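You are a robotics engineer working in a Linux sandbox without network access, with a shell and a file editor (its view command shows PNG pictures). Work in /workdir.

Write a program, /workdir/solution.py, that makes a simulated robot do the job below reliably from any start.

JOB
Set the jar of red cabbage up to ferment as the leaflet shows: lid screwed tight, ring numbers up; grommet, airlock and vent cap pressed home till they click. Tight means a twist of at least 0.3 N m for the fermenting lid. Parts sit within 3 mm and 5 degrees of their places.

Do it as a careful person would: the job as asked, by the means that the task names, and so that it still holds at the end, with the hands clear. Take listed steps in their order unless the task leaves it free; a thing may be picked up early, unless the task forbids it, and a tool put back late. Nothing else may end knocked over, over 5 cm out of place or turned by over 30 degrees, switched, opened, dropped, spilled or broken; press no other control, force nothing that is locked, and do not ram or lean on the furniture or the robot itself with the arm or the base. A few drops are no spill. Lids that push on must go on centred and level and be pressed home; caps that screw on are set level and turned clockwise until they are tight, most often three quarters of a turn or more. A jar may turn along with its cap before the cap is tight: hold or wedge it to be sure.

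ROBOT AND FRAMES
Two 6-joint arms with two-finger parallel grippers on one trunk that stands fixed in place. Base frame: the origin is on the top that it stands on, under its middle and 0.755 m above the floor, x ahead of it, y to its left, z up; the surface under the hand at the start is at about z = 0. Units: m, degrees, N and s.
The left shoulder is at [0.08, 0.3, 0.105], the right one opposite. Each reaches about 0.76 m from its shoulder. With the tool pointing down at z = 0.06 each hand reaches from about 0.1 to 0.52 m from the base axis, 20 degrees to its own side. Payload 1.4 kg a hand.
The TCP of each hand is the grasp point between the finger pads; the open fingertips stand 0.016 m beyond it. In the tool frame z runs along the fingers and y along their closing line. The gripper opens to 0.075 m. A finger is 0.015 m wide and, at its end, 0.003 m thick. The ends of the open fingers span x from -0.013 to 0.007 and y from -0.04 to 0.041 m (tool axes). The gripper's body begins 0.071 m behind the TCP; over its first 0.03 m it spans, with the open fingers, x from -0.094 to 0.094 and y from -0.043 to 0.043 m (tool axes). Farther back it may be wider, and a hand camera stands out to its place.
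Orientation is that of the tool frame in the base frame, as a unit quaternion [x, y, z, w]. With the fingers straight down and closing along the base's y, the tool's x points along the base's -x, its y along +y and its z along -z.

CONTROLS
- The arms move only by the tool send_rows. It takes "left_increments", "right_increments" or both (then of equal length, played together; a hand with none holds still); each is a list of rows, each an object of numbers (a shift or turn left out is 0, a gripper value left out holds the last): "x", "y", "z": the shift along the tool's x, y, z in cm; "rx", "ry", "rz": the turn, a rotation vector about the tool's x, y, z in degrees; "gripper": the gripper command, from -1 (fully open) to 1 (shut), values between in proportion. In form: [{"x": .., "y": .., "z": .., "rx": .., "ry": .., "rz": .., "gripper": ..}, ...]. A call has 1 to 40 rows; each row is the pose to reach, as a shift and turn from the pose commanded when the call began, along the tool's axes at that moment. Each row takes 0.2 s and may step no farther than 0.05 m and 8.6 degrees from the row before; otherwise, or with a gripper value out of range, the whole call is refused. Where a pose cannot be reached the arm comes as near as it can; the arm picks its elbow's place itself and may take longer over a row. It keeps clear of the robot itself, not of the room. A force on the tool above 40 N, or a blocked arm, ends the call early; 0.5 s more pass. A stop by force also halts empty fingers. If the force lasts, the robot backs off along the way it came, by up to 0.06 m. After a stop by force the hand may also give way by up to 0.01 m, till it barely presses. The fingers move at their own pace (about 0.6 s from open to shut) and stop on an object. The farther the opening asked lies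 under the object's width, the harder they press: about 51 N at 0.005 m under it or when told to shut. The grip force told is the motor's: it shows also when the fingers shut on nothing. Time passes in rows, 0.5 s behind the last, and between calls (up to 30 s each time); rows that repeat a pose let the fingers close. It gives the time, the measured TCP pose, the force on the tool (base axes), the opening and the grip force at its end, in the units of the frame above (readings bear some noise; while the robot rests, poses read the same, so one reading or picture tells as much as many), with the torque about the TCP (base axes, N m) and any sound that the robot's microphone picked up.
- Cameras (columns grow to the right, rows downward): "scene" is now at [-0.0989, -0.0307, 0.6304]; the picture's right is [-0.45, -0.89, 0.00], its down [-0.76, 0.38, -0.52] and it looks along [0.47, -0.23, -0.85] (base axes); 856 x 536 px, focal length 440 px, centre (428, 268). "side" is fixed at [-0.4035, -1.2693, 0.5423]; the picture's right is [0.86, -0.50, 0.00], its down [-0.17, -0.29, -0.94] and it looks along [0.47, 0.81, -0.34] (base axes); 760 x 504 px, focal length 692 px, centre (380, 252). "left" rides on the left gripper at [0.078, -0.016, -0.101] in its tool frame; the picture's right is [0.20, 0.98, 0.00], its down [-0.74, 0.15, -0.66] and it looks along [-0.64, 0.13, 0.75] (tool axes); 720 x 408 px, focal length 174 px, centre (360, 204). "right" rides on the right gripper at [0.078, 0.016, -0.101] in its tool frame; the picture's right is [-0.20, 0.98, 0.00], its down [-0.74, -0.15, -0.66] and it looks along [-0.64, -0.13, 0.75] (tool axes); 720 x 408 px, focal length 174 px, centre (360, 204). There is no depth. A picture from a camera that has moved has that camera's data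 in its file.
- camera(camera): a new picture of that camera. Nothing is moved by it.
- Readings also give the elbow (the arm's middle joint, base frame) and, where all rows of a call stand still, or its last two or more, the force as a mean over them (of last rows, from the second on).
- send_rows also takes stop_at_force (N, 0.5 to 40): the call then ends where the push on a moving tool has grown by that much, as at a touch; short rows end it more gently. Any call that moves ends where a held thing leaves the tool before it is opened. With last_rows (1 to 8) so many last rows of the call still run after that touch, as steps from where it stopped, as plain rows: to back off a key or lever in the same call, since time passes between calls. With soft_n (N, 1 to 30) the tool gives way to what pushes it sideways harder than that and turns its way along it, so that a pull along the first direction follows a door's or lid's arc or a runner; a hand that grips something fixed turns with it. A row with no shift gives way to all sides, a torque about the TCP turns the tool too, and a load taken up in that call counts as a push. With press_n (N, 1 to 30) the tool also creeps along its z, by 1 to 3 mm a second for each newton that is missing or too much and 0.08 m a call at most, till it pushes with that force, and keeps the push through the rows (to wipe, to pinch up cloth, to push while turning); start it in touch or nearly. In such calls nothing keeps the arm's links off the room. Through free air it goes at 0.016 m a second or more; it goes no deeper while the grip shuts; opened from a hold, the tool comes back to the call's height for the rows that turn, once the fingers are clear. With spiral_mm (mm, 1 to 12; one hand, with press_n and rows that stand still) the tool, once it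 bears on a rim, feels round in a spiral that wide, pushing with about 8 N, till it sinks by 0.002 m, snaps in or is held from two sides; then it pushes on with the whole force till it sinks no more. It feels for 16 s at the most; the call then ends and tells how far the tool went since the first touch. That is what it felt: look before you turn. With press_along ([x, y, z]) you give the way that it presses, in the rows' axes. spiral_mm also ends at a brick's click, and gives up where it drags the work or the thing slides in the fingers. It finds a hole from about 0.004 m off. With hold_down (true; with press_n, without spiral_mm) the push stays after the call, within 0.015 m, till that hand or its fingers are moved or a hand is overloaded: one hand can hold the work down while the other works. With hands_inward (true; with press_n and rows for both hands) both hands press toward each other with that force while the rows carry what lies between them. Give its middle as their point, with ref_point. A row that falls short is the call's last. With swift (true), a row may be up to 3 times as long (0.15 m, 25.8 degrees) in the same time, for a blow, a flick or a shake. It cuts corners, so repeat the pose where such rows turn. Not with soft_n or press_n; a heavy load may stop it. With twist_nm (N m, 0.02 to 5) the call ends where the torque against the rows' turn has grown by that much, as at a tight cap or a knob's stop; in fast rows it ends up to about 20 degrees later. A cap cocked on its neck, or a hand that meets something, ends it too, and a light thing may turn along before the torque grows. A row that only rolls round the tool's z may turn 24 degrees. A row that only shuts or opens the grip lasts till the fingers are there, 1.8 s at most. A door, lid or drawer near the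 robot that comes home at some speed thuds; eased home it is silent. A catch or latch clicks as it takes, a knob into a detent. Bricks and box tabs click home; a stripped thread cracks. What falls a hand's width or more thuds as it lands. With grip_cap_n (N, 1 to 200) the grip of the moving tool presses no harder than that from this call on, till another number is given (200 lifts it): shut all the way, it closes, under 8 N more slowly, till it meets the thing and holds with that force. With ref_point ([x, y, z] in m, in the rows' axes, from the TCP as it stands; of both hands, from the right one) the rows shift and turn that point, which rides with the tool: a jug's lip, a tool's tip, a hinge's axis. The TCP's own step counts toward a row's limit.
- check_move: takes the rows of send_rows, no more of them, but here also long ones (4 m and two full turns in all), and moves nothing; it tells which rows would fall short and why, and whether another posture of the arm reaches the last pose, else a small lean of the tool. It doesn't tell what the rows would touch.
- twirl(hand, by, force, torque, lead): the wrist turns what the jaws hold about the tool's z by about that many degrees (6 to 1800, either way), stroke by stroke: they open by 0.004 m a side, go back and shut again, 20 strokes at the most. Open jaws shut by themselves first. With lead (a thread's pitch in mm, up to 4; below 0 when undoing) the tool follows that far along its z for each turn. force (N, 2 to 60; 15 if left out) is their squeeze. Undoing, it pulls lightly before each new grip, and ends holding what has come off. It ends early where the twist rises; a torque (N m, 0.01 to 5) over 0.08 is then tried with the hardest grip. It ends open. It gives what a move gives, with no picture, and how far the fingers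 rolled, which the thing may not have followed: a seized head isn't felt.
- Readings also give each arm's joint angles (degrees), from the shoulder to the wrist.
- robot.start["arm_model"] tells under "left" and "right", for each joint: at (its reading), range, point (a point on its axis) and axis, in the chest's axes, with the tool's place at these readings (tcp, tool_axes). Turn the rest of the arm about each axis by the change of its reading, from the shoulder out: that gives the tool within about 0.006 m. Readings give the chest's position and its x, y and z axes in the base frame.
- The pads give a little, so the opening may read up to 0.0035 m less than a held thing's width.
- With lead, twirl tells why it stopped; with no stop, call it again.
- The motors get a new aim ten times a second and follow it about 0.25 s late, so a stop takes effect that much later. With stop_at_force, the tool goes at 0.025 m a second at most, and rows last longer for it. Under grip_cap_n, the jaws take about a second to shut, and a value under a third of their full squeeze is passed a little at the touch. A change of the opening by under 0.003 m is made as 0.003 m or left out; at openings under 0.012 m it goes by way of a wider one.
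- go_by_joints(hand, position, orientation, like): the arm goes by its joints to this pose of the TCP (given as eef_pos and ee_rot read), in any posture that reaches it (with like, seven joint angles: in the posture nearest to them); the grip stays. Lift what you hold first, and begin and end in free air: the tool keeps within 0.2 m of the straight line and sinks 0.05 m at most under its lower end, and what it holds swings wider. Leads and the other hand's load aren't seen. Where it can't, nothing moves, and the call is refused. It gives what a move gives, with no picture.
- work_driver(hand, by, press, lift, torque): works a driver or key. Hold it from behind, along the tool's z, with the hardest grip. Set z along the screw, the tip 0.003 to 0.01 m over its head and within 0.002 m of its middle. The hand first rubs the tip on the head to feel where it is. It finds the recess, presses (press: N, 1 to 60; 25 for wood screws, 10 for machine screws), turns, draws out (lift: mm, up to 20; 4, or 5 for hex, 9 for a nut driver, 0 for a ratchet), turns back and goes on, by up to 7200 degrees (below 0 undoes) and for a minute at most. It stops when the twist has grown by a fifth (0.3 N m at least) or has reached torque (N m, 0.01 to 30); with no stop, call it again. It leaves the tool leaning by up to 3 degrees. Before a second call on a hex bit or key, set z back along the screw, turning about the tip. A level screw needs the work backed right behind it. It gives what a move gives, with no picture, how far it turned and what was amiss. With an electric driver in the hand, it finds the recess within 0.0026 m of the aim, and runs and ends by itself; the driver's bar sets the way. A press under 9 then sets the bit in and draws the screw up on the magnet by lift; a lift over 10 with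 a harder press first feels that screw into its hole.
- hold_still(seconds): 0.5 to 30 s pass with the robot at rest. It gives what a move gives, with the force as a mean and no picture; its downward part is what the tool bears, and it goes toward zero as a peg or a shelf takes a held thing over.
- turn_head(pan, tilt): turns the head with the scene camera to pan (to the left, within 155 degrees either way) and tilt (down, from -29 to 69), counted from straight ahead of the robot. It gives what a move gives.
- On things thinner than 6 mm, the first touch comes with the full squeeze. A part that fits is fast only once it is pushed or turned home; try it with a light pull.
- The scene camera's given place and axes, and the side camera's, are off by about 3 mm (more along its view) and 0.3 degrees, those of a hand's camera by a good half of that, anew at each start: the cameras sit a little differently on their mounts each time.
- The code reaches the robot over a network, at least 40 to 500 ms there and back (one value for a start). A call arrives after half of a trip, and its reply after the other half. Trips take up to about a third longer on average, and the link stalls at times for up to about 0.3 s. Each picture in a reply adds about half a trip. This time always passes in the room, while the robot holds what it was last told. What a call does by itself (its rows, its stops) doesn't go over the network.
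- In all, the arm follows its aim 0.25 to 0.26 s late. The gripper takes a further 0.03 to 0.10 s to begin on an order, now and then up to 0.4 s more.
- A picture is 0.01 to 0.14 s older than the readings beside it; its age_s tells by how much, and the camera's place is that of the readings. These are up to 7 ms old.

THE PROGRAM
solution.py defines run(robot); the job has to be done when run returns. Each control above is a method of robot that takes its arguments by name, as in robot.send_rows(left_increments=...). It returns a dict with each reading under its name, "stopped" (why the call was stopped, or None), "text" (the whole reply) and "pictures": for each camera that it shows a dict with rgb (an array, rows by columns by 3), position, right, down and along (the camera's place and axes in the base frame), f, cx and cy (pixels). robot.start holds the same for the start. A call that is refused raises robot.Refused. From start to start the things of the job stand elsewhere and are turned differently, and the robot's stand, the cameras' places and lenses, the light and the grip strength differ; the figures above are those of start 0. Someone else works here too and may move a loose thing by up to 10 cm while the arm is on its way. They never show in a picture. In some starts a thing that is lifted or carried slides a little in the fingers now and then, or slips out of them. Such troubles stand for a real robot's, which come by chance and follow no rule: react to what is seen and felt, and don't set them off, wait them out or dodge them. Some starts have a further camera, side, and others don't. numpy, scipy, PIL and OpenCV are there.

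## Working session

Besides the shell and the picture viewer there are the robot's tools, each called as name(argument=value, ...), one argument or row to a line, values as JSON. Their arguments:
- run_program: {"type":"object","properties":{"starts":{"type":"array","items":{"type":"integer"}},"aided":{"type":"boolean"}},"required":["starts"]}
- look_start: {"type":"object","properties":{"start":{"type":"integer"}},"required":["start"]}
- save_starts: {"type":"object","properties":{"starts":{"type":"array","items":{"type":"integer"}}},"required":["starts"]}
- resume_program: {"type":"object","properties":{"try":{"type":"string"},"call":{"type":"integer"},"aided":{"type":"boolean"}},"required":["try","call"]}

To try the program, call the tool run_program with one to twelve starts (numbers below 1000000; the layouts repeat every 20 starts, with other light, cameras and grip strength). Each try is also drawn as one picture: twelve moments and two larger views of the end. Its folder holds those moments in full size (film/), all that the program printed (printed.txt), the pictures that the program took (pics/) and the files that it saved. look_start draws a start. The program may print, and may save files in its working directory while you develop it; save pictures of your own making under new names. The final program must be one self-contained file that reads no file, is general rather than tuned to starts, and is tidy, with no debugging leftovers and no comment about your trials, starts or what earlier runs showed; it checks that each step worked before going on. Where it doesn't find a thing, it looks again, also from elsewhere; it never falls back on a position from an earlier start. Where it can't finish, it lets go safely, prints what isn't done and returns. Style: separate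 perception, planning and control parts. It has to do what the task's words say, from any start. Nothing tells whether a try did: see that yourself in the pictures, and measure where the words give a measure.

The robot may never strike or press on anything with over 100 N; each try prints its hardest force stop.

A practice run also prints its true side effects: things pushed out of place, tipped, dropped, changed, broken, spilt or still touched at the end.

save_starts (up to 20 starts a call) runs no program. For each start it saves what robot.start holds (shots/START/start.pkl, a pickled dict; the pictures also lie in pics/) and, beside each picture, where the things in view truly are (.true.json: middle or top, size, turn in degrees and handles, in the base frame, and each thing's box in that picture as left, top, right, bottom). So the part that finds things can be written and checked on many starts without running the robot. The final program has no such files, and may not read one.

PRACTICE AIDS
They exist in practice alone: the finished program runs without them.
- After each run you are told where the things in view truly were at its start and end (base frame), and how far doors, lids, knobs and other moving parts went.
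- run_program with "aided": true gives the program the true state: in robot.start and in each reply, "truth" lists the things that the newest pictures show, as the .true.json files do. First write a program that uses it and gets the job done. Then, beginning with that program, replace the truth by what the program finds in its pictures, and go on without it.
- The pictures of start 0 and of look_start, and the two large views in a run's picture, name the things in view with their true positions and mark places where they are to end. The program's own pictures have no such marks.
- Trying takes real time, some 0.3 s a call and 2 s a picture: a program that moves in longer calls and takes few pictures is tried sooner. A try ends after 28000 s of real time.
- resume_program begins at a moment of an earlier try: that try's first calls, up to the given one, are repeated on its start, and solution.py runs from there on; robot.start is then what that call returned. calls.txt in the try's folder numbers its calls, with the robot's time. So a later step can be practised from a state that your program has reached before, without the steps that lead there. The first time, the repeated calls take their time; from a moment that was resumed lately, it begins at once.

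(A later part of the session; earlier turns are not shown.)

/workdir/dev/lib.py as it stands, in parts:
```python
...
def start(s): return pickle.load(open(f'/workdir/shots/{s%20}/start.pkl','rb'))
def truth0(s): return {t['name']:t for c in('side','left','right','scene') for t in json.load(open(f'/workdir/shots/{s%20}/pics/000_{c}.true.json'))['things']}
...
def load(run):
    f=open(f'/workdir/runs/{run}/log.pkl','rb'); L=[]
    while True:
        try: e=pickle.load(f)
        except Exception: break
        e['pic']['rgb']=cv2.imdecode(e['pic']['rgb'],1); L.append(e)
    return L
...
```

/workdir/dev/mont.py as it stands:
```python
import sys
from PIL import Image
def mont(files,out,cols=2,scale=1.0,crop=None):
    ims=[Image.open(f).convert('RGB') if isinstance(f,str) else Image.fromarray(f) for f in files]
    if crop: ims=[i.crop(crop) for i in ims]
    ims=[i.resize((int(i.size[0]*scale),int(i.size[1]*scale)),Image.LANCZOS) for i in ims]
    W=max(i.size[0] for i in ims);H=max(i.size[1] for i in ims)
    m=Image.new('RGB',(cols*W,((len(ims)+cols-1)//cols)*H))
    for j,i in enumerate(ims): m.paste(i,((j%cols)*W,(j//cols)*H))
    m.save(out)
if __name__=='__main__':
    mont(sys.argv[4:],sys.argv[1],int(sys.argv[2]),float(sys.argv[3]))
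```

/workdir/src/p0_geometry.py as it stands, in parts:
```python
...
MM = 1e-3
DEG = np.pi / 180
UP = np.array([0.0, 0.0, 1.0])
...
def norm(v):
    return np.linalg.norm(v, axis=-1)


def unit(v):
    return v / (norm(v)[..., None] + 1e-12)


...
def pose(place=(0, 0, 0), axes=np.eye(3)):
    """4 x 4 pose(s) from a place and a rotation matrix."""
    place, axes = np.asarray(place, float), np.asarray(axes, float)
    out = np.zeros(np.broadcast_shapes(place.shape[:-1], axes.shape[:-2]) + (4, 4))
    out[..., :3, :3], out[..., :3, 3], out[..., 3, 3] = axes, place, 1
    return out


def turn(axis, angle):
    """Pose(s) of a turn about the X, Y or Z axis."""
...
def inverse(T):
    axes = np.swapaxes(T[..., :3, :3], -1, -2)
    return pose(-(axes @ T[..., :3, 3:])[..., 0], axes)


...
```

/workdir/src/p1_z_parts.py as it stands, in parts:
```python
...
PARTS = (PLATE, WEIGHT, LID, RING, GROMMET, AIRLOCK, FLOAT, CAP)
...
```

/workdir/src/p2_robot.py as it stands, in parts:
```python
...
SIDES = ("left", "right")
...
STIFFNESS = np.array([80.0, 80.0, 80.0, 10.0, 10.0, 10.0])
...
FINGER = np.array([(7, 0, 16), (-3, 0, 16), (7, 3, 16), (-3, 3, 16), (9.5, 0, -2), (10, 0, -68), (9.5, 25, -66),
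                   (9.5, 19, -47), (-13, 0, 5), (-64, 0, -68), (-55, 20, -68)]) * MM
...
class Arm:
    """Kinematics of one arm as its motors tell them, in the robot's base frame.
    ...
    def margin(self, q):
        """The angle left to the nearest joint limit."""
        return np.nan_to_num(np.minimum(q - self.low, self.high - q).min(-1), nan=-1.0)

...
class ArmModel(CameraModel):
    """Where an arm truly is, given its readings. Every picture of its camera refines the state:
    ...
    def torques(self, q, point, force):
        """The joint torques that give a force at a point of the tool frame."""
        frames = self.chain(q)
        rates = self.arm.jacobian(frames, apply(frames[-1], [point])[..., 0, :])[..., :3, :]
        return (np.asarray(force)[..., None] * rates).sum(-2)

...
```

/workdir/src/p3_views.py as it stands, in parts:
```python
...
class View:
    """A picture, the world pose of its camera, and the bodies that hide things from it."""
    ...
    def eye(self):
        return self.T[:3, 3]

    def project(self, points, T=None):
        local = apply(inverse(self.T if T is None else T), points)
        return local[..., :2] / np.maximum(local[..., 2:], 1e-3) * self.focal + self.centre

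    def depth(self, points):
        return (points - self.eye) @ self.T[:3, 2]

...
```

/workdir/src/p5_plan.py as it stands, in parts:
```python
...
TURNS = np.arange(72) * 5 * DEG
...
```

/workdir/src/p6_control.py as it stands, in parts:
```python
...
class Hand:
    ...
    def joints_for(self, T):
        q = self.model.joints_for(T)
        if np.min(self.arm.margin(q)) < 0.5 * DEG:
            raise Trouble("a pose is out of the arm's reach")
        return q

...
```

resume_program(
  try="021_start9",
  call=291,
  aided=true,
)

```text
start 9: the program ran to its end; ended at 614 s after 128 calls; force stops 0; side effects: none; picture: runs/022_start9/film.png
truly, at the start (base frame, m): press plate middle [0.203, 0.06, 0.033], turned 171.0 degrees; stoneware weight middle [0.445, 0.172, 0.022], turned 83.0 degrees; day counter ring middle [0.246, -0.184, 0.017], turned -170.0 degrees; airlock float middle [0.23, -0.282, 0.026], turned -123.0 degrees; fermenting lid middle [0.281, 0.192, 0.037], turned 143.0 degrees; grommet middle [0.211, -0.076, 0.021], turned -19.0 degrees; airlock middle [0.096, -0.05, 0.016], turned 134.0 degrees; vent cap middle [0.389, -0.085, 0.018], turned -31.0 degrees; candlestick middle [0.63, 0.388, 0.07], turned -96.0 degrees; dinner candle middle [0.63, 0.389, 0.238], turned 88.0 degrees; jar of red cabbage middle [0.3, -0.02, 0.075], turned -90.0 degrees; fermenting board middle [0.3, -0.02, 0.019], turned -90.0 degrees; leaflet middle [0.665, 0.05, 0.133], turned -90.0 degrees; serving turntable middle [0.625, -0.556, 0.022], turned to -0.0 degrees (shut 0.0, open 360.0); candlestick middle [0.682, 0.529, 0.07], turned -88.0 degrees; dinner candle middle [0.682, 0.531, 0.238], turned 96.0 degrees
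truly, at the end (base frame, m): press plate middle [0.299, -0.021, 0.113], turned 167.0 degrees; stoneware weight middle [0.299, -0.021, 0.111], turned 38.0 degrees; day counter ring middle [0.3, -0.02, 0.164], turned -149.0 degrees; airlock float middle [0.302, -0.022, 0.212], turned -94.0 degrees; fermenting lid middle [0.3, -0.02, 0.146], turned -8.0 degrees; grommet middle [0.3, -0.02, 0.171], turned 11.0 degrees; airlock middle [0.3, -0.02, 0.203], turned -22.0 degrees; vent cap middle [0.3, -0.02, 0.24], turned -91.0 degrees; jar of red cabbage middle [0.3, -0.02, 0.075], turned -93.0 degrees; fermenting board middle [0.3, -0.02, 0.019], turned -90.0 degrees; leaflet middle [0.665, 0.05, 0.133], turned -90.0 degrees; dinner candle middle [0.63, 0.389, 0.238], turned 88.0 degrees
truly, parts that move: serving turntable turns from 0 (shut) to 360 (open) degrees: -0 at the start, -0 to -0 on the way, -0 at the end
Not done: vent cap (the vent cap cannot be pressed)
```

```bash
cd /workdir; grep -v '^       ' runs/022_start9/log.txt | cut -c1-190
```

```text
resumed 421.8_0.3379_0.3047 /workdir/runs/021_start9/state_421.8_0.3376_0.3046.pkl
== airlock t=422 resume at 0 cpu 1
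grasp right lean -75 cost 5.3
  look c298 pics [0] airlock q0.65 (m0.68 s0.62 sh1.0) at [-202.7  -30.1   16.1] tilt 90.6 | true [-204.  -30.   16.] tilt 90
  look c301 pics [1, 0] airlock q0.62 (m0.65 s0.61 sh2.0) at [-204.1  -28.3   16. ] tilt 90.6 | true [-204.  -30.   16.] tilt 90
  at grasp [-1.   -0.14 -0.55  0.28  0.31 -0.22]
  look c303 pics [2, 0, 1] airlock q0.56 (m0.59 s0.55 sh3.0) at [-203.8  -27.9   15.2] tilt 91.4 | true [-204.  -30.   16.] tilt 90
  at grasp [ 0.88 -1.15  0.09  0.94  2.02  0.73]
  closed 30.7 force 45.6
  lifted c310 pics [3] airlock q0.58 (m0.72 s0.55 sh0.9) at [-198.7  -39.8   74.2] tilt 91.1 | true [-198.  -38.   72.] tilt 90 moved [ 2.82 -1.51  2.45 -0.89  0.59]
  watcher left
  measure c315 pics [4, 5] airlock q0.55 (m0.42 s0.63 sh1.8) at [  2.2   1.5 230.5] tilt 1.6 | true [  2.   4. 229.] tilt 2 moved [-0.07 -0.01  0.29 -0.84  1.07]
  offset [ 0.5   1.81 29.82] entry 17.0 tilt 0.7
  poised [-0.36  0.12 -0.58  0.02  0.05]
  measure c318 pics [6, 7] airlock q0.58 (m0.50 s0.63 sh1.9) at [  1.9   0.6 221.6] tilt 1.3 | true [  1.   2. 221.] tilt 2 moved [0.51 0.86 0.67 0.56 0.63]
  offset [ 0.97  1.04 20.64] entry 17.0 tilt 0.6
  poised [-0.12 -0.18  0.22  0.55  0.18]
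  lowered None [-1.09 -1.63  3.71] [0.1, 0.8, 2.2]
  measure c325 pics [8, 9] airlock q0.54 (m0.47 s0.59 sh1.6) at [  1.2  -1.7 204.7] tilt 0.1 | true [  0.   0. 204.] tilt 0 moved [0.29 0.42 0.11 1.04 0.03]
  offset [ 0.73 -2.15  4.2 ] entry 17.0 tilt 0.9
  down [-0.15 -0.74  4.55] [3.5, -1.9, 1.1]
  pushed 3 [ 0.6  -1.39  3.82] [-0.5, -0.2, 0.5] open 30.7 true [  0.   0. 204.] tilt 1
  pushed 5 [ 0.08 -1.26  2.63] [-3.2, 2.2, 5.7] open 30.7 true [  0.   0. 204.] tilt 1
  measure c330 pics [10, 11] airlock q0.54 (m0.48 s0.58 sh1.6) at [  1.3  -0.7 204.7] tilt 0.5 | true [  0.   0. 204.] tilt 1 moved [-0.23  0.16 -0.31  0.31 -0.79]
  offset [ 0.91 -1.46  4.06] entry 17.0 tilt 1.0
  pushed 7.0 [ 0.95 -1.19  3.22] [1.1, -0.7, 8.2] open 30.7 true [  0.   0. 204.] tilt 1
  pushed 10.0 [ 1.2  -1.34  2.34] [0.5, -0.9, 10.8] open 30.7 true [  0.   0. 204.] tilt 1
  pushed 13.0 [ 1.36 -1.07  1.43] [-1.3, -0.2, 13.9] open 30.7 true [  0.   0. 204.] tilt 1
  key heard snap
  pushed 16.0 [ 1.89 -1.6  -0.  ] [-1.5, 1.0, 17.5] open 30.7 true [  0.   0. 203.] tilt 2
  pushed 4 [ 1.54 -1.    2.87] [2.0, -2.6, 7.2] open 30.7 true [  0.   0. 203.] tilt 1
  measure c337 pics [12, 13] airlock q0.61 (m0.54 s0.67 sh1.6) at [  1.9  -0.9 203.4] tilt 2.6 | true [  0.   0. 203.] tilt 1 moved [ 0.78  0.14  0.92 -0.16  1.64]
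  offset [ 0.52 -0.2   2.38] entry 17.0 tilt 2.7
  inspect c342 pics [14, 15] airlock q0.49 (m0.30 s0.62 sh1.8) at [  1.8  -0.7 206.6] tilt 2.0 | true [  0.   0. 203.] tilt 0
  ended [ 1.1  -0.45  5.88] seat 2.2 tilt 2.3
== airlock float t=485 resume at 340 cpu 4
grasp left lean 44 cost 2.5
  look c346 pics [16] float q0.92 (m0.88 s0.96 sh1.0) at [ -68.1 -264.5   25.6] tilt 0.2 | true [ -70. -262.   26.] tilt 0
  look c349 pics [17, 16] float q0.90 (m0.88 s0.91 sh2.0) at [ -68.1 -264.6   25.4] tilt 0.4 | true [ -70. -262.   26.] tilt 0
  at grasp [-2.04 -1.35 -2.71  0.31 -0.17  0.27]
  look c351 pics [18, 16, 17] float q0.90 (m0.86 s0.92 sh3.0) at [ -68.4 -264.5   25.5] tilt 0.5 | true [ -70. -262.   26.] tilt 0
  at grasp [-0.09  0.45 -1.69 -1.08  0.74  0.49]
  closed 19.2 force 14.0
  lifted c358 pics [19] float q0.79 (m0.89 s0.91 sh0.7) at [ -65.8 -265.2   70.9] tilt 10.5 | true [ -67. -261.   74.] tilt 1 moved [ 0.99  0.1  -2.5  -2.95 10.4 ]
  watcher right
  measure c363 pics [20, 21] float q0.41 (m0.37 s0.44 sh1.3) at [  1.8  -4.1 272.7] tilt 1.5 | true [ -4.   2. 274.] tilt 10 moved [ 3.11  0.51  0.03 -1.21 -0.13]
  offset [-0.4  -5.59 92.  ] entry 77.0 tilt 1.0
  poised [-0.22  0.41 -0.5   0.03  0.08]
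  measure c367 pics [22, 23] float q0.45 (m0.37 s0.50 sh1.3) at [  0.8   3.1 263.5] tilt 0.6 | true [ -4.   7. 264.] tilt 10 moved [-1.69 -0.13  0.13 -0.19 -0.15]
  offset [-1.34  1.44 83.81] entry 77.0 tilt 0.6
  poised [ 0.77 -0.18 -1.08  0.08 -0.06]
  lowered None [-1.45 -1.24 67.36] [1.3, -1.8, 2.1]
  measure c371 pics [24, 25] float q0.32 (m0.25 s0.43 sh0.8) at [  1.9  -2.  246.5] tilt 1.6 | true [ -3.   4. 248.] tilt 9 moved [-0.26 -0.03  0.02  1.43  0.54]
  offset [ 0.96 -2.26 67.83] entry 77.0 tilt 2.1
  down [ 1.96 -2.88 67.21] [1.0, -3.6, 2.9]
  measure c374 pics [26, 27] float q0.34 (m0.31 s0.44 sh0.8) at [ -1.6  -0.4 244.4] tilt 1.2 | true [ -4.   4. 246.] tilt 11 moved [-3.44 -0.67 -0.05  1.18 -0.07]
  offset [-1.69 -1.14 66.27] entry 77.0 tilt 1.2
  inspect c379 pics [28, 29] float q0.16 (m-0.00 s0.26 sh1.2) at [ -1.9  -0.2 245.3] tilt 4.0 | true [  2.  -2. 212.] tilt 1
  ended [-2.01 -1.04 67.63] seat 40.0 tilt 3.5
== vent cap t=544 resume at 377 cpu 9
grasp right lean 44 cost 5.3
  look c382 pics [30] cap q0.75 (m0.78 s0.73 sh1.0) at [ 88.6 -61.1  17.1] tilt 0.7 | true [ 89. -65.  18.] tilt 0
  look c385 pics [31, 30] cap q0.54 (m0.50 s0.57 sh2.0) at [ 88.2 -58.6  16.6] tilt 0.5 | true [ 89. -65.  18.] tilt 0
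  at grasp [ 0.11  0.06 -0.75 -0.08  0.02  0.06]
  look c387 pics [32, 30, 31] cap q0.64 (m0.48 s0.75 sh3.0) at [ 88.3 -60.2  16.4] tilt 0.4 | true [ 89. -65.  18.] tilt 0
  at grasp [-0.41 -0.26 -0.09 -0.14 -0.45  0.05]
  closed 37.7 force 22.1
  lifted c391 pics [33] cap q0.57 (m0.54 s0.65 sh0.9) at [ 86.2 -60.3  68. ] tilt 3.2 | true [ 87. -66.  70.] tilt 1 moved [ 1.39 -0.91 -0.75 -0.66  3.07]
  watcher left
  measure c396 pics [34, 35] cap q0.75 (m0.67 s0.80 sh1.6) at [ -0.2  -4.4 265.8] tilt 3.9 | true [ -1.  -5. 266.] tilt 3 moved [-2.39  0.74  0.88 -0.79 -3.74]
  offset [-0.44 -3.23 93.39] entry 77.0 tilt 3.5
  measure c399 pics [36, 37] cap q0.74 (m0.65 s0.81 sh1.5) at [ -1.6   0.9 254.7] tilt 7.1 | true [ -2.   1. 255.] tilt 8 moved [-1.93  0.4   0.93  1.63  0.75]
  offset [ 0.11  3.98 83.12] entry 77.0 tilt 7.8
  poised [ 0.53  0.02  0.11  0.62 -0.97]
  lowered [-0.7   0.71 -0.  ] [ 0.6   0.83 73.44] [0.7, 1.4, 5.6]
  measure c406 pics [38, 39] cap q0.81 (m0.77 s0.85 sh1.2) at [ -1.9  -0.9 245.5] tilt 4.1 | true [ -3.  -2. 246.] tilt 5 moved [ 1.58 -0.51 -0.33 -0.53 -0.4 ]
  offset [-0.64  1.07 76.05] entry 77.0 tilt 0.8
  measure c411 pics [40, 41] cap q0.75 (m0.70 s0.78 sh1.4) at [  2.   -4.6 251.4] tilt 9.4 | true [  1.  -6. 252.] tilt 9 moved [-0.12 -0.28 -0.04  0.28 -0.41]
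  offset [ 2.82 -2.21 82.29] entry 77.0 tilt 9.1
  poised [ 0.34 -0.26 -0.45 -0.23  0.08]
  lowered [ 0.7  -0.71  0.  ] [ 1.23  3.14 70.27] [0.3, 1.2, 4.3]
  measure c415 pics [42, 43] cap q0.80 (m0.75 s0.83 sh1.2) at [  0.8   1.6 240.4] tilt 1.2 | true [  0.   0. 240.] tilt 2 moved [-0.13  0.33  0.08  0.06  2.  ]
  offset [ 1.81  1.98 72.18] entry 77.0 tilt 2.4
  down [ 2.08  2.66 73.86] [2.4, 0.3, 4.6]
  pushed 3 [ 1.82  2.03 73.05] [-0.3, -1.2, -0.1] open 37.7 true [  0.   0. 241.] tilt 4
  pushed 5 [ 2.08  1.47 72.22] [1.5, 1.7, 6.1] open 37.7 true [  0.   0. 240.] tilt 4
  measure c420 pics [44, 45] cap q0.79 (m0.78 s0.80 sh1.1) at [  0.9   1.3 240.3] tilt 3.0 | true [  0.   0. 240.] tilt 4 moved [ 0.86 -0.26 -0.23 -0.26  0.51]
  offset [ 2.25  0.93 73.74] entry 77.0 tilt 0.6
  pressing lean 10 cost inf
TROUBLE the vent cap cannot be pressed
```

View /workdir/runs/022_start9/ov7.jpg

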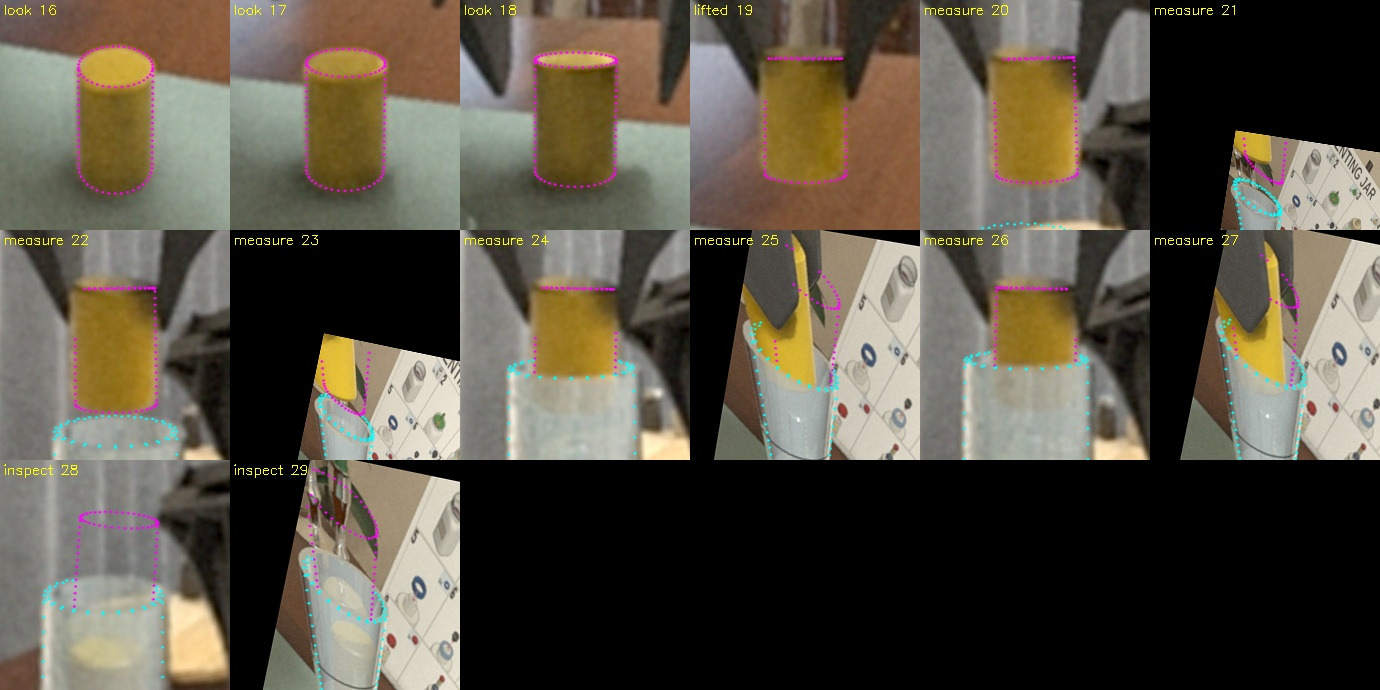

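View /workdir/runs/022_start9/ov8.jpg

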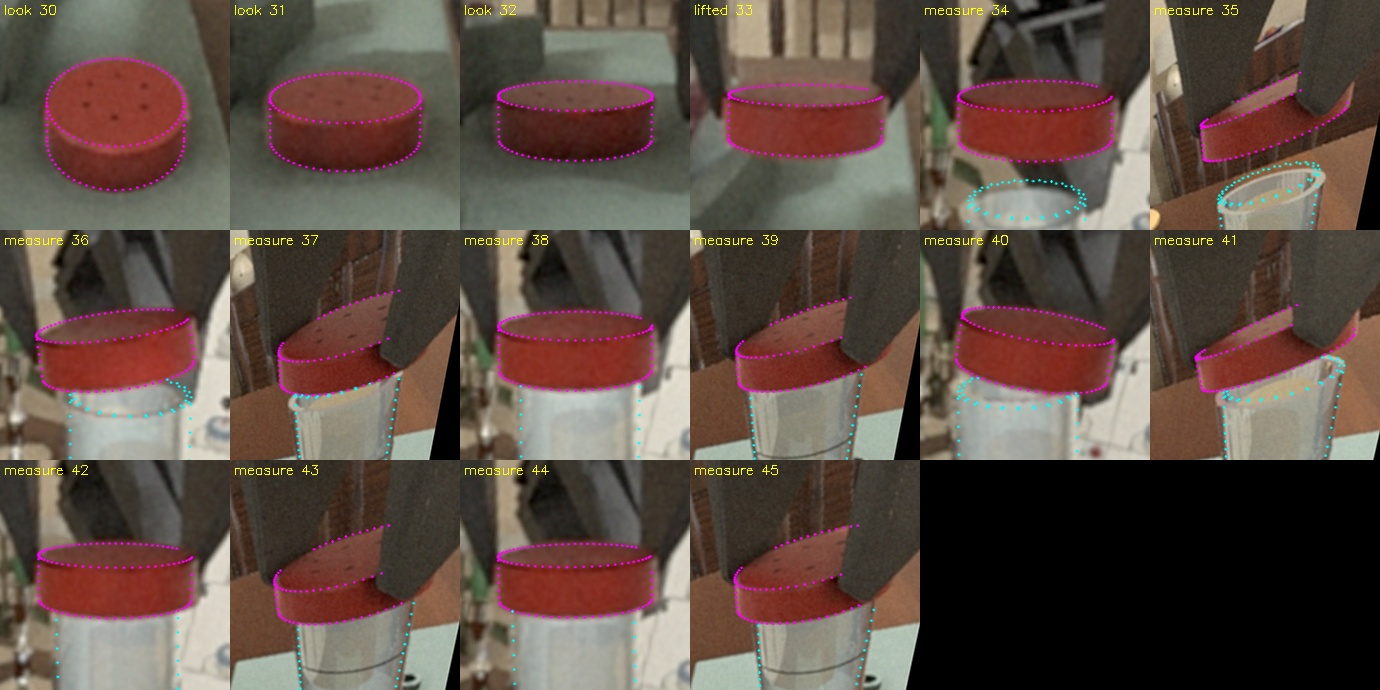

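```bash
cd /workdir && cat > dev/t21.py <<'E'
exec(open('dev/lib.py').read())
L=load('022_start9'); ims=[]
F=[];f=open('runs/022_start9/fits.pkl','rb')
while True:
    try: F.append(pickle.load(f))
    except Exception: break
def crop(n,c,r,size=450):
    e=L[n]; v=View(e['cam'],e['pic']); v.T=e['T']; p=v.project(np.array([c]))[0]; rr=r*v.focal/v.depth(np.array(c))*max(1,norm(c-v.eye)/v.depth(np.array(c)))**.7
    sc=size/2/rr; up=unit(v.project(np.array([c])+UP*1e-3)[0]-p); R=np.array([[-up[1],up[0]],[-up[0],-up[1]]])*sc
    im=cv2.warpAffine(v.image,np.c_[R,size/2-R@p],(size,size),flags=cv2.INTER_CUBIC)
    lo,hi=np.percentile(im,(30,99.5)); return np.clip((im-lo)/(hi-lo)*255,0,255).astype(np.uint8)
ims=[crop(2,(-.204,-.03,.016),.045),crop(4,(.002,.004,.235),.04),crop(13,(0,0,.205),.045),crop(14,(0,0,.205),.045),crop(29,(0,0,.215),.045),crop(45,(0,0,.215),.045)]
cv2.imwrite('v/a.png',np.vstack([np.hstack(ims[:3]),np.hstack(ims[3:])])[...,::-1])
st=pickle.load(open('runs/017_start9/start.pkl','rb')); d=pickle.load(open(glob.glob('runs/022_start9/state_54*.pkl')[0],'rb'))
for side in SIDES:
    arm=Arm(st['arm_model'][side],np.array([0,0,.105])); m=ArmModel(arm,d['base'],np.eye(4)); m.state=d['models'][side]['state']
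    if side=='left': print(arm.low/DEG,arm.high/DEG)
    for lean in np.array([18,26,34,42,50,60,70,80,-15,-30,-45,-60,-75])*DEG:
        down=np.array([np.sin(lean),0,np.cos(lean)]); touch=FINGER[(FINGER[:2]@down).argmax()]
        hold=pose(touch+down*.0055)@turn(Y,np.pi+lean); tools=pose((0,0,.24))@turn(Z,TURNS)@inverse(hold)
        q=m.joints_for(tools); best=np.zeros(len(q))
        for Fz in np.arange(0,41):
            dq=m.torques(q,touch,-Fz*UP)/STIFFNESS
            best=np.where((arm.margin(q+dq)>1*DEG)&(np.abs(dq).max(1)<28*DEG)&(arm.margin(q)>2*DEG),Fz,best)
        k=best.argmax(); print(side,round(lean/DEG),best.max(),(best>=22).sum(),np.round(q[k]/DEG))
E
python3 dev/t21.py
```

```text
[-172.999 -178.      12.     -74.203  -88.004 -118.   ] [148.001  28.    161.241 101.797  87.996 118.   ]
left 18 0.0 0 [nan nan nan nan nan nan]
left 26 10.0 0 [-55. -67.  28.  97.  -0.  -1.]
left 34 33.0 14 [-53. -79.  47.  82.  -7.   9.]
left 42 40.0 20 [-47. -84.  56.  75. -24.  28.]
left 50 40.0 23 [-41. -80.  54.  82. -44.  52.]
left 60 40.0 25 [-74. -80.  58.  81.  56. -62.]
left 70 40.0 25 [-33. -91.  80.  53. -63.  44.]
left 80 40.0 19 [-30. -91.  87.  41. -76.  41.]
left -15 0.0 0 [nan nan nan nan nan nan]
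left -30 14.0 0 [-72. -78.  54.  95.  27. 115.]
left -45 34.0 7 [ -33.  -85.   72.   80.  -43. -115.]
left -60 30.0 7 [-81. -88.  85.  66.  58. 114.]
left -75 28.0 5 [-84. -84.  91.  56.  74. 110.]
right 18 0.0 0 [nan nan nan nan nan nan]
right 26 0.0 0 [ 52. -63.  23. 116. -20.  48.]
right 34 24.0 6 [ 48. -83.  55.  87.  -2.   2.]
right 42 35.0 16 [ 49. -92.  68.  74.  -2.   2.]
right 50 39.0 20 [ 59. -93.  72.  73. -32.  32.]
right 60 40.0 24 [ 67. -90.  73.  75. -53.  49.]
right 70 40.0 23 [ 71. -95.  85.  60. -62.  44.]
right 80 40.0 20 [  74. -100.   99.   36.  -71.   32.]
right -15 0.0 0 [nan nan nan nan nan nan]
right -30 0.0 0 [nan nan nan nan nan nan]
right -45 32.0 3 [  72.  -85.   74.   91.  -44. -109.]
right -60 29.0 6 [ 20. -88.  88.  76.  59. 109.]
right -75 26.0 4 [ 78. -74.  81.  94. -75. -82.]
```

View /workdir/v/a.png

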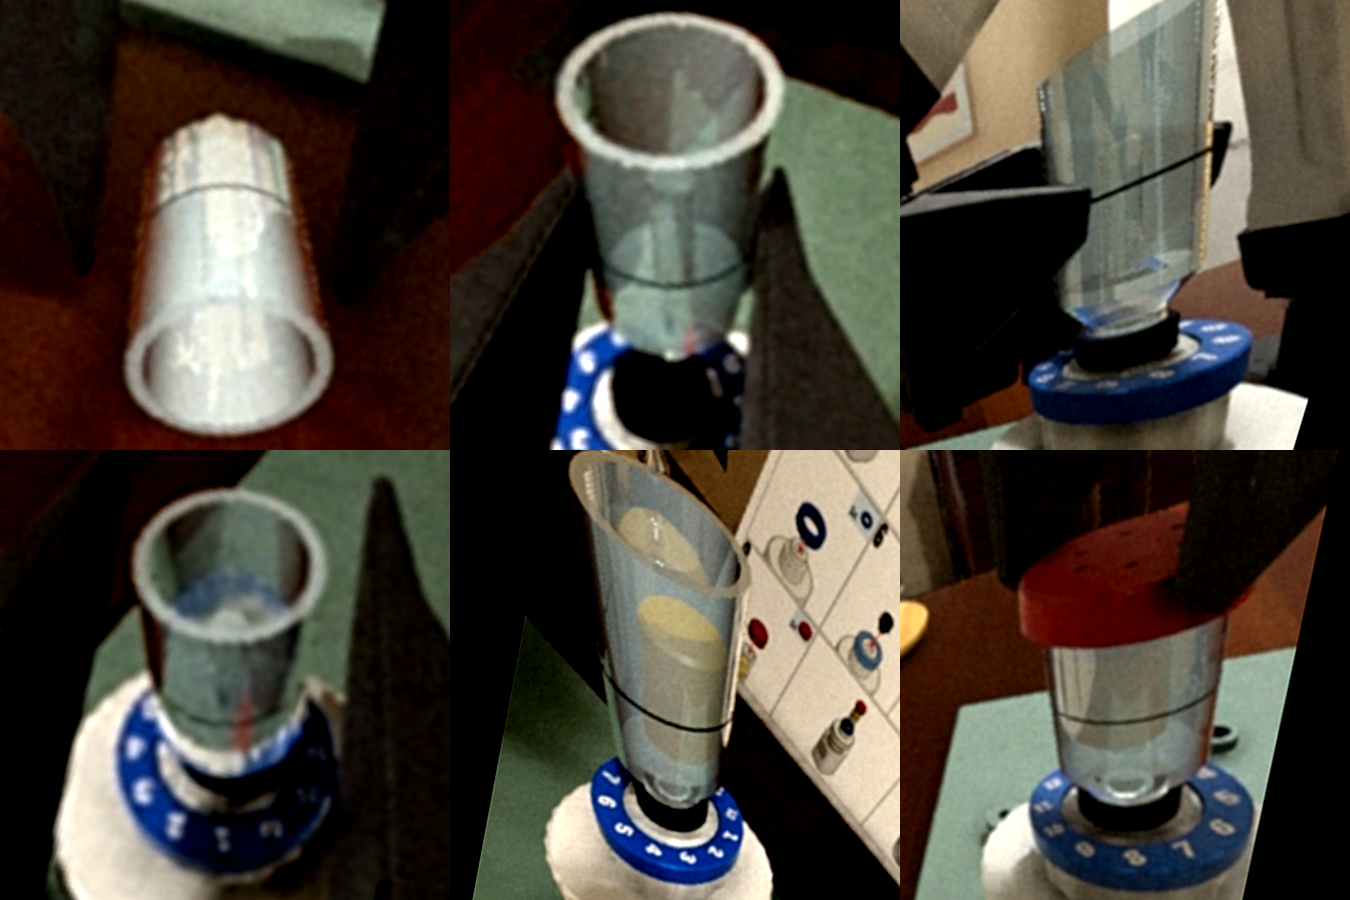

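```bash
cd /workdir && cat dev/t18.py; time python3 dev/t18.py 2>&1 | cut -c1-220
```

```text
from lib import *
def true_pose(t,b):
    c=np.array(t['centre'])-b; tilt=t['tilt']*DEG
    if tilt>1: return along_axis(c,np.r_[np.sin(tilt)*np.array([np.cos(t['yaw']*DEG),np.sin(t['yaw']*DEG)])*SIGN,np.cos(tilt)])
    be=np.abs(c[:2])-BOARD_HALF; return along_axis(c,UP*np.cos(tilt)+np.eye(3)[be.argmax()]*np.sign(c)*np.sin(tilt))
SIGN=-1
def world(s):
    st=start(s); t=truth0(s); b=np.array(t['fermenting board']['centre'])*(1,1,0); base=pose(-b)
    models={h:ArmModel(Arm(st['arm_model'][h],np.array([0,0,.105])),base,View(h,st['pictures'][h]).told) for h in SIDES}
    return st,base,models,{p:true_pose(t[p.name],b) for p in PARTS if p.name in t}
if __name__=='__main__':
  P=pickle.load(open('dev/poses.pkl','rb'))
  for run in RUNS: T=P[run,'airlock']; print(round(np.arctan2(T[1,2],T[0,2])/DEG),truth0(int(run.split('start')[1]))['airlock']['yaw'],end='; ')
  print(len(Body.FINGER),len(Body.HAND),[len(p) for p in Body.LINKS.values()])
  for s in map(int,sys.argv[1:]):
    st,base,models,loose=world(s); stack={JAR:pose((0,0,JAR_RIM))}; line=f'{s:2d}'; t0=time.time()
    for step in LEAFLET:
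        T=loose.pop(step.part,None)
        obs=[BOARD,HOLDER,CABBAGE,JAR_WALL,*SOCKETS,*BACKDROP,HEAD_POST.moved(base)]+[Solid(p.shape,x) for p,x in (*loose.items(),*stack.items())]
        g=None if T is None else plan_transfer(models,step,T,stack[step.base],lambda side:obs)
        line+=' %s:'%step.part.name.split()[-1][:2]+('%s%4d c%.1f o%d'%(g.side[0],round(np.arctan2(-g.hold[0,2],-g.hold[2,2])/DEG),g.cost,(g.opening-step.width)*1e3+.5) if g else '------NONE----')
        stack[step.part]=step.goal(stack[step.base],step.seat)
    print(line,'%.0fs'%(time.time()-t0),flush=True)
-144 39.0; 162 -17.0; -137 -48.0; -135 134.0; -152 117.0; 95 -110.0; 11 -76.0; 106 133 [37, 70, 32]
real	0m0.381s
user	0m0.486s
sys	0m0.056s
```

```bash
cd /workdir && (python3 dev/t18.py 0 1 2 3 4 5 6 7 8 9 > /tmp/o1 & python3 dev/t18.py 10 11 12 13 14 15 16 17 18 19 > /tmp/o2; wait); tail -n +2 /tmp/o1; tail -n +2 /tmp/o2; python3 - <<'E'
import sys; sys.argv=['x']
exec(open('dev/lib.py').read())
for s in range(20):
    t=truth0(s); b=np.array(t['fermenting board']['centre'])*(1,1,0)
    print('%2d'%s,'b',(b[:2]/MM).round(),' '.join('%s(%d,%d,%d|%d)'%(p.name.split()[-1][:2],*np.round((np.array(t[p.name]['centre'])-b)/MM),t[p.name]['tilt']) if p.name in t else p.name.split()[-1][:2]+'?' for p in PARTS))
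E
```

```text
 0 pl:r  30 c2.3 o18 we:r   8 c4.4 o18 li:r  22 c3.4 o18 ri:r  25 c2.6 o18 gr:r  32 c5.4 o18 ai:r -75 c3.6 o18 fl:r  30 c5.0 o18 ca:r  36 c3.8 o18 3s
 1 pl:r  22 c1.3 o18 we:l  22 c3.2 o18 li:r  30 c3.6 o18 ri:r  18 c2.9 o18 gr:r  25 c3.5 o18 ai:r  95 c2.3 o18 fl:l  44 c3.1 o18 ca:r  30 c4.1 o18 3s
 2 pl:l  30 c2.1 o18 we:l  15 c2.8 o18 li:l  22 c4.2 o18 ri:r  25 c2.9 o18 gr:r  25 c4.0 o18 ai:r  85 c2.0 o18 fl:l  36 c2.4 o18 ca:r  36 c3.2 o18 3s
 3 pl:r  22 c1.4 o18 we:l  22 c3.2 o18 li:r  30 c3.5 o18 ri:l  32 c3.2 o18 gr:r  32 c6.0 o18 ai:r  75 c2.8 o18 fl:r  36 c2.4 o18 ca:r  36 c2.9 o18 3s
 4 pl:l  22 c1.4 o18 we:l  22 c3.5 o18 li:l  22 c3.8 o18 ri:r  25 c2.7 o18 gr:l  32 c3.7 o18 ai:r -65 c8.5 o18 fl:r  36 c2.6 o18 ca:r  36 c2.9 o18 3s
 5 pl:r  22 c1.3 o18 we:l  22 c3.3 o18 li:r  30 c3.5 o18 ri:------NONE---- gr:r  25 c4.2 o18 ai:r -65 c3.8 o18 fl:r  36 c2.7 o18 ca:r  30 c3.5 o18 4s
 6 pl:r  22 c1.7 o18 we:l  22 c3.3 o18 li:l  22 c3.8 o18 ri:l  32 c4.3 o18 gr:------NONE---- ai:r  75 c6.5 o9 fl:l  36 c2.6 o18 ca:r  36 c3.0 o18 2s
 7 pl:r  22 c1.3 o18 we:l  30 c4.6 o18 li:r  30 c3.5 o18 ri:l  25 c6.6 o18 gr:l  32 c3.7 o18 ai:r -65 c4.0 o18 fl:r  36 c2.5 o18 ca:r  44 c5.9 o18 3s
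 8 pl:r  30 c2.6 o18 we:l  30 c4.0 o18 li:l  30 c3.9 o18 ri:r  32 c5.5 o18 gr:r  32 c6.2 o18 ai:------NONE---- fl:l  44 c3.1 o18 ca:r  36 c2.9 o18 3s
 9 pl:l  22 c1.4 o18 we:l  22 c3.3 o18 li:l  30 c3.7 o18 ri:r  25 c3.1 o18 gr:r  32 c3.8 o18 ai:r  65 c2.9 o18 fl:l  44 c2.5 o18 ca:r  44 c4.6 o18 4s
10 pl:r  22 c1.5 o18 we:l  22 c3.6 o18 li:l  22 c3.7 o18 ri:r  25 c3.0 o18 gr:r  25 c3.6 o18 ai:------NONE---- fl:r  44 c2.5 o18 ca:l  36 c2.9 o18 3s
11 pl:r  22 c1.3 o18 we:l  22 c3.5 o18 li:r  30 c3.4 o18 ri:r  25 c2.7 o18 gr:r  25 c3.7 o18 ai:r  85 c2.0 o18 fl:------NONE---- ca:r  36 c2.2 o18 2s
12 pl:r  30 c2.0 o18 we:l  15 c2.7 o18 li:l  15 c3.4 o18 ri:l  25 c2.8 o18 gr:l  25 c4.8 o18 ai:l -65 c3.9 o18 fl:r  85 c5.2 o18 ca:l  36 c3.0 o18 3s
13 pl:r  22 c1.3 o18 we:l  22 c3.2 o18 li:r  22 c3.3 o18 ri:r  32 c3.1 o18 gr:r  25 c3.6 o18 ai:r  75 c4.8 o9 fl:r  36 c2.4 o18 ca:r  36 c3.1 o18 2s
14 pl:l  15 c1.7 o18 we:l  15 c2.7 o18 li:l  15 c3.7 o18 ri:------NONE---- gr:l  25 c3.4 o18 ai:l  75 c2.9 o18 fl:l  36 c2.6 o18 ca:l  36 c3.3 o18 4s
15 pl:r  22 c1.3 o18 we:l  22 c3.3 o18 li:l  30 c3.9 o18 ri:r  32 c6.5 o18 gr:r  25 c3.7 o18 ai:r  85 c1.9 o18 fl:r  36 c2.4 o18 ca:r  30 c3.8 o18 3s
16 pl:r  22 c1.5 o18 we:l  15 c2.8 o18 li:l  22 c3.5 o18 ri:r  25 c2.9 o18 gr:r  25 c4.8 o18 ai:r  65 c2.8 o18 fl:r  85 c8.1 o9 ca:l  36 c2.9 o18 3s
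17 pl:r  22 c1.5 o18 we:l  22 c3.9 o18 li:l  30 c3.7 o18 ri:r  25 c2.8 o18 gr:r  25 c4.0 o18 ai:l -55 c6.5 o18 fl:r  44 c3.4 o18 ca:l  36 c2.9 o18 3s
18 pl:r  22 c1.4 o18 we:l  15 c2.9 o18 li:l  22 c4.1 o18 ri:r  25 c2.9 o18 gr:l  25 c3.9 o18 ai:r  75 c2.0 o18 fl:l  44 c2.7 o18 ca:r  44 c3.0 o18 4s
19 pl:r  30 c1.8 o18 we:l  22 c3.5 o18 li:l  22 c3.8 o18 ri:r  25 c3.0 o18 gr:l  32 c4.4 o18 ai:r -65 c3.8 o18 fl:r  36 c4.0 o18 ca:r  30 c2.9 o18 3s
 0 b [ 300. -170.] pl(-137,209,29|15) we(59,99,28|0) li(5,305,37|0) ri(-12,-316,15|24) gr(-79,27,21|0) ai(-54,-457,16|90) fl(-99,-187,26|0) ca(126,-30,15|31)
 1 b [300. -70.] pl(-101,118,33|0) we(104,171,28|0) li(-68,274,37|0) ri(-3,-200,17|0) gr(-14,-128,21|0) ai(100,-149,28|90) fl(-99,-218,26|0) ca(-86,-279,18|0)
 2 b [300.  30.] pl(143,-12,28|13) we(102,131,28|0) li(-79,293,37|0) ri(82,-253,17|0) gr(-44,-293,21|0) ai(-15,-217,28|90) fl(-119,-56,26|0) ca(-40,-88,18|0)
 3 b [300. -70.] pl(-22,138,33|0) we(101,173,28|0) li(-101,257,37|0) ri(-116,-172,17|0) gr(15,-103,21|0) ai(113,-235,28|90) fl(24,-175,26|0) ca(46,-250,18|0)
 4 b [300.  30.] pl(-51,101,33|0) we(149,69,22|12) li(-44,231,37|0) ri(9,-331,12|15) gr(-91,-255,21|0) ai(115,-24,28|90) fl(101,-85,26|0) ca(54,-224,18|0)
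 5 b [300. -70.] pl(-104,71,33|0) we(86,99,28|0) li(-45,262,37|0) ri(94,-18,17|0) gr(-139,-65,9|0) ai(27,-180,28|90) fl(136,-130,14|0) ca(-34,-228,18|0)
 6 b [250. -20.] pl(-117,186,33|0) we(140,126,23|14) li(13,325,34|13) ri(-91,-245,17|0) gr(134,-87,11|90) ai(3,-104,28|90) fl(-25,-211,26|0) ca(73,-263,18|0)
 7 b [300. -70.] pl(-55,135,33|0) we(129,54,25|19) li(-67,249,37|0) ri(-129,-124,14|21) gr(-114,-57,21|0) ai(183,-146,16|90) fl(12,-196,26|0) ca(95,-34,18|0)
 8 b [300. -70.] pl(-128,232,31|21) we(136,74,24|15) li(-5,292,37|0) ri(4,-111,17|0) gr(80,-65,21|0) ai(-46,100,28|90) fl(-64,-227,26|0) ca(81,-298,18|0)
 9 b [300. -20.] pl(-97,80,33|0) we(145,192,22|13) li(-19,212,37|0) ri(-54,-164,17|0) gr(-89,-56,21|0) ai(-204,-30,16|90) fl(-70,-262,26|0) ca(89,-65,18|0)
10 b [300.  30.] pl(-85,137,33|0) we(128,187,26|19) li(-43,329,33|12) ri(114,-104,17|0) gr(67,-223,21|0) ai(-97,-19,28|90) fl(58,-279,26|0) ca(-42,-257,18|0)
11 b [250. -70.] pl(-100,211,33|0) we(135,137,24|16) li(0,245,37|0) ri(126,-130,15|24) gr(56,-172,21|0) ai(79,-404,16|90) fl(-102,-295,26|0) ca(137,-254,12|20)
12 b [300. 130.] pl(-103,67,33|0) we(118,74,28|0) li(-47,206,37|0) ri(-87,-282,17|0) gr(-136,-53,9|0) ai(94,-219,28|90) fl(-145,-161,10|88) ca(70,-302,18|0)
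13 b [300. -70.] pl(-116,237,33|0) we(111,175,28|0) li(-79,133,37|0) ri(124,-252,16|26) gr(71,-174,21|0) ai(144,-188,19|95) fl(21,-249,26|0) ca(41,-316,15|30)
14 b [300. 130.] pl(-55,135,33|0) we(51,230,28|0) li(-88,237,37|0) ri(103,-18,17|0) gr(25,-205,21|0) ai(-38,-281,28|90) fl(7,-156,26|0) ca(-118,-224,18|0)
15 b [300. -70.] pl(-118,235,33|0) we(88,111,28|0) li(8,304,37|0) ri(102,-47,17|0) gr(65,-174,21|0) ai(-43,-149,28|90) fl(59,-224,26|0) ca(-35,-334,6|0)
16 b [300.  30.] pl(-15,-113,33|0) we(100,123,28|0) li(-20,284,37|0) ri(111,-173,17|0) gr(140,-42,9|0) ai(76,-294,28|91) fl(-139,-248,10|90) ca(3,-210,18|0)
17 b [300. -20.] pl(-106,201,33|0) we(127,199,26|20) li(6,304,37|0) ri(-25,-160,17|0) gr(-46,-290,21|0) ai(143,-90,20|96) fl(63,-98,26|0) ca(-119,-117,18|0)
18 b [300.  30.] pl(10,-152,33|0) we(113,79,28|0) li(-66,294,37|0) ri(-90,-94,17|0) gr(-104,-195,21|0) ai(109,-293,28|90) fl(-92,-3,26|0) ca(124,-191,16|36)
19 b [250. -20.] pl(-112,216,33|0) we(19,107,28|0) li(0,245,37|0) ri(101,-103,17|0) gr(-91,-236,21|0) ai(93,-284,28|91) fl(133,-38,14|0) ca(-26,-323,13|22)
```

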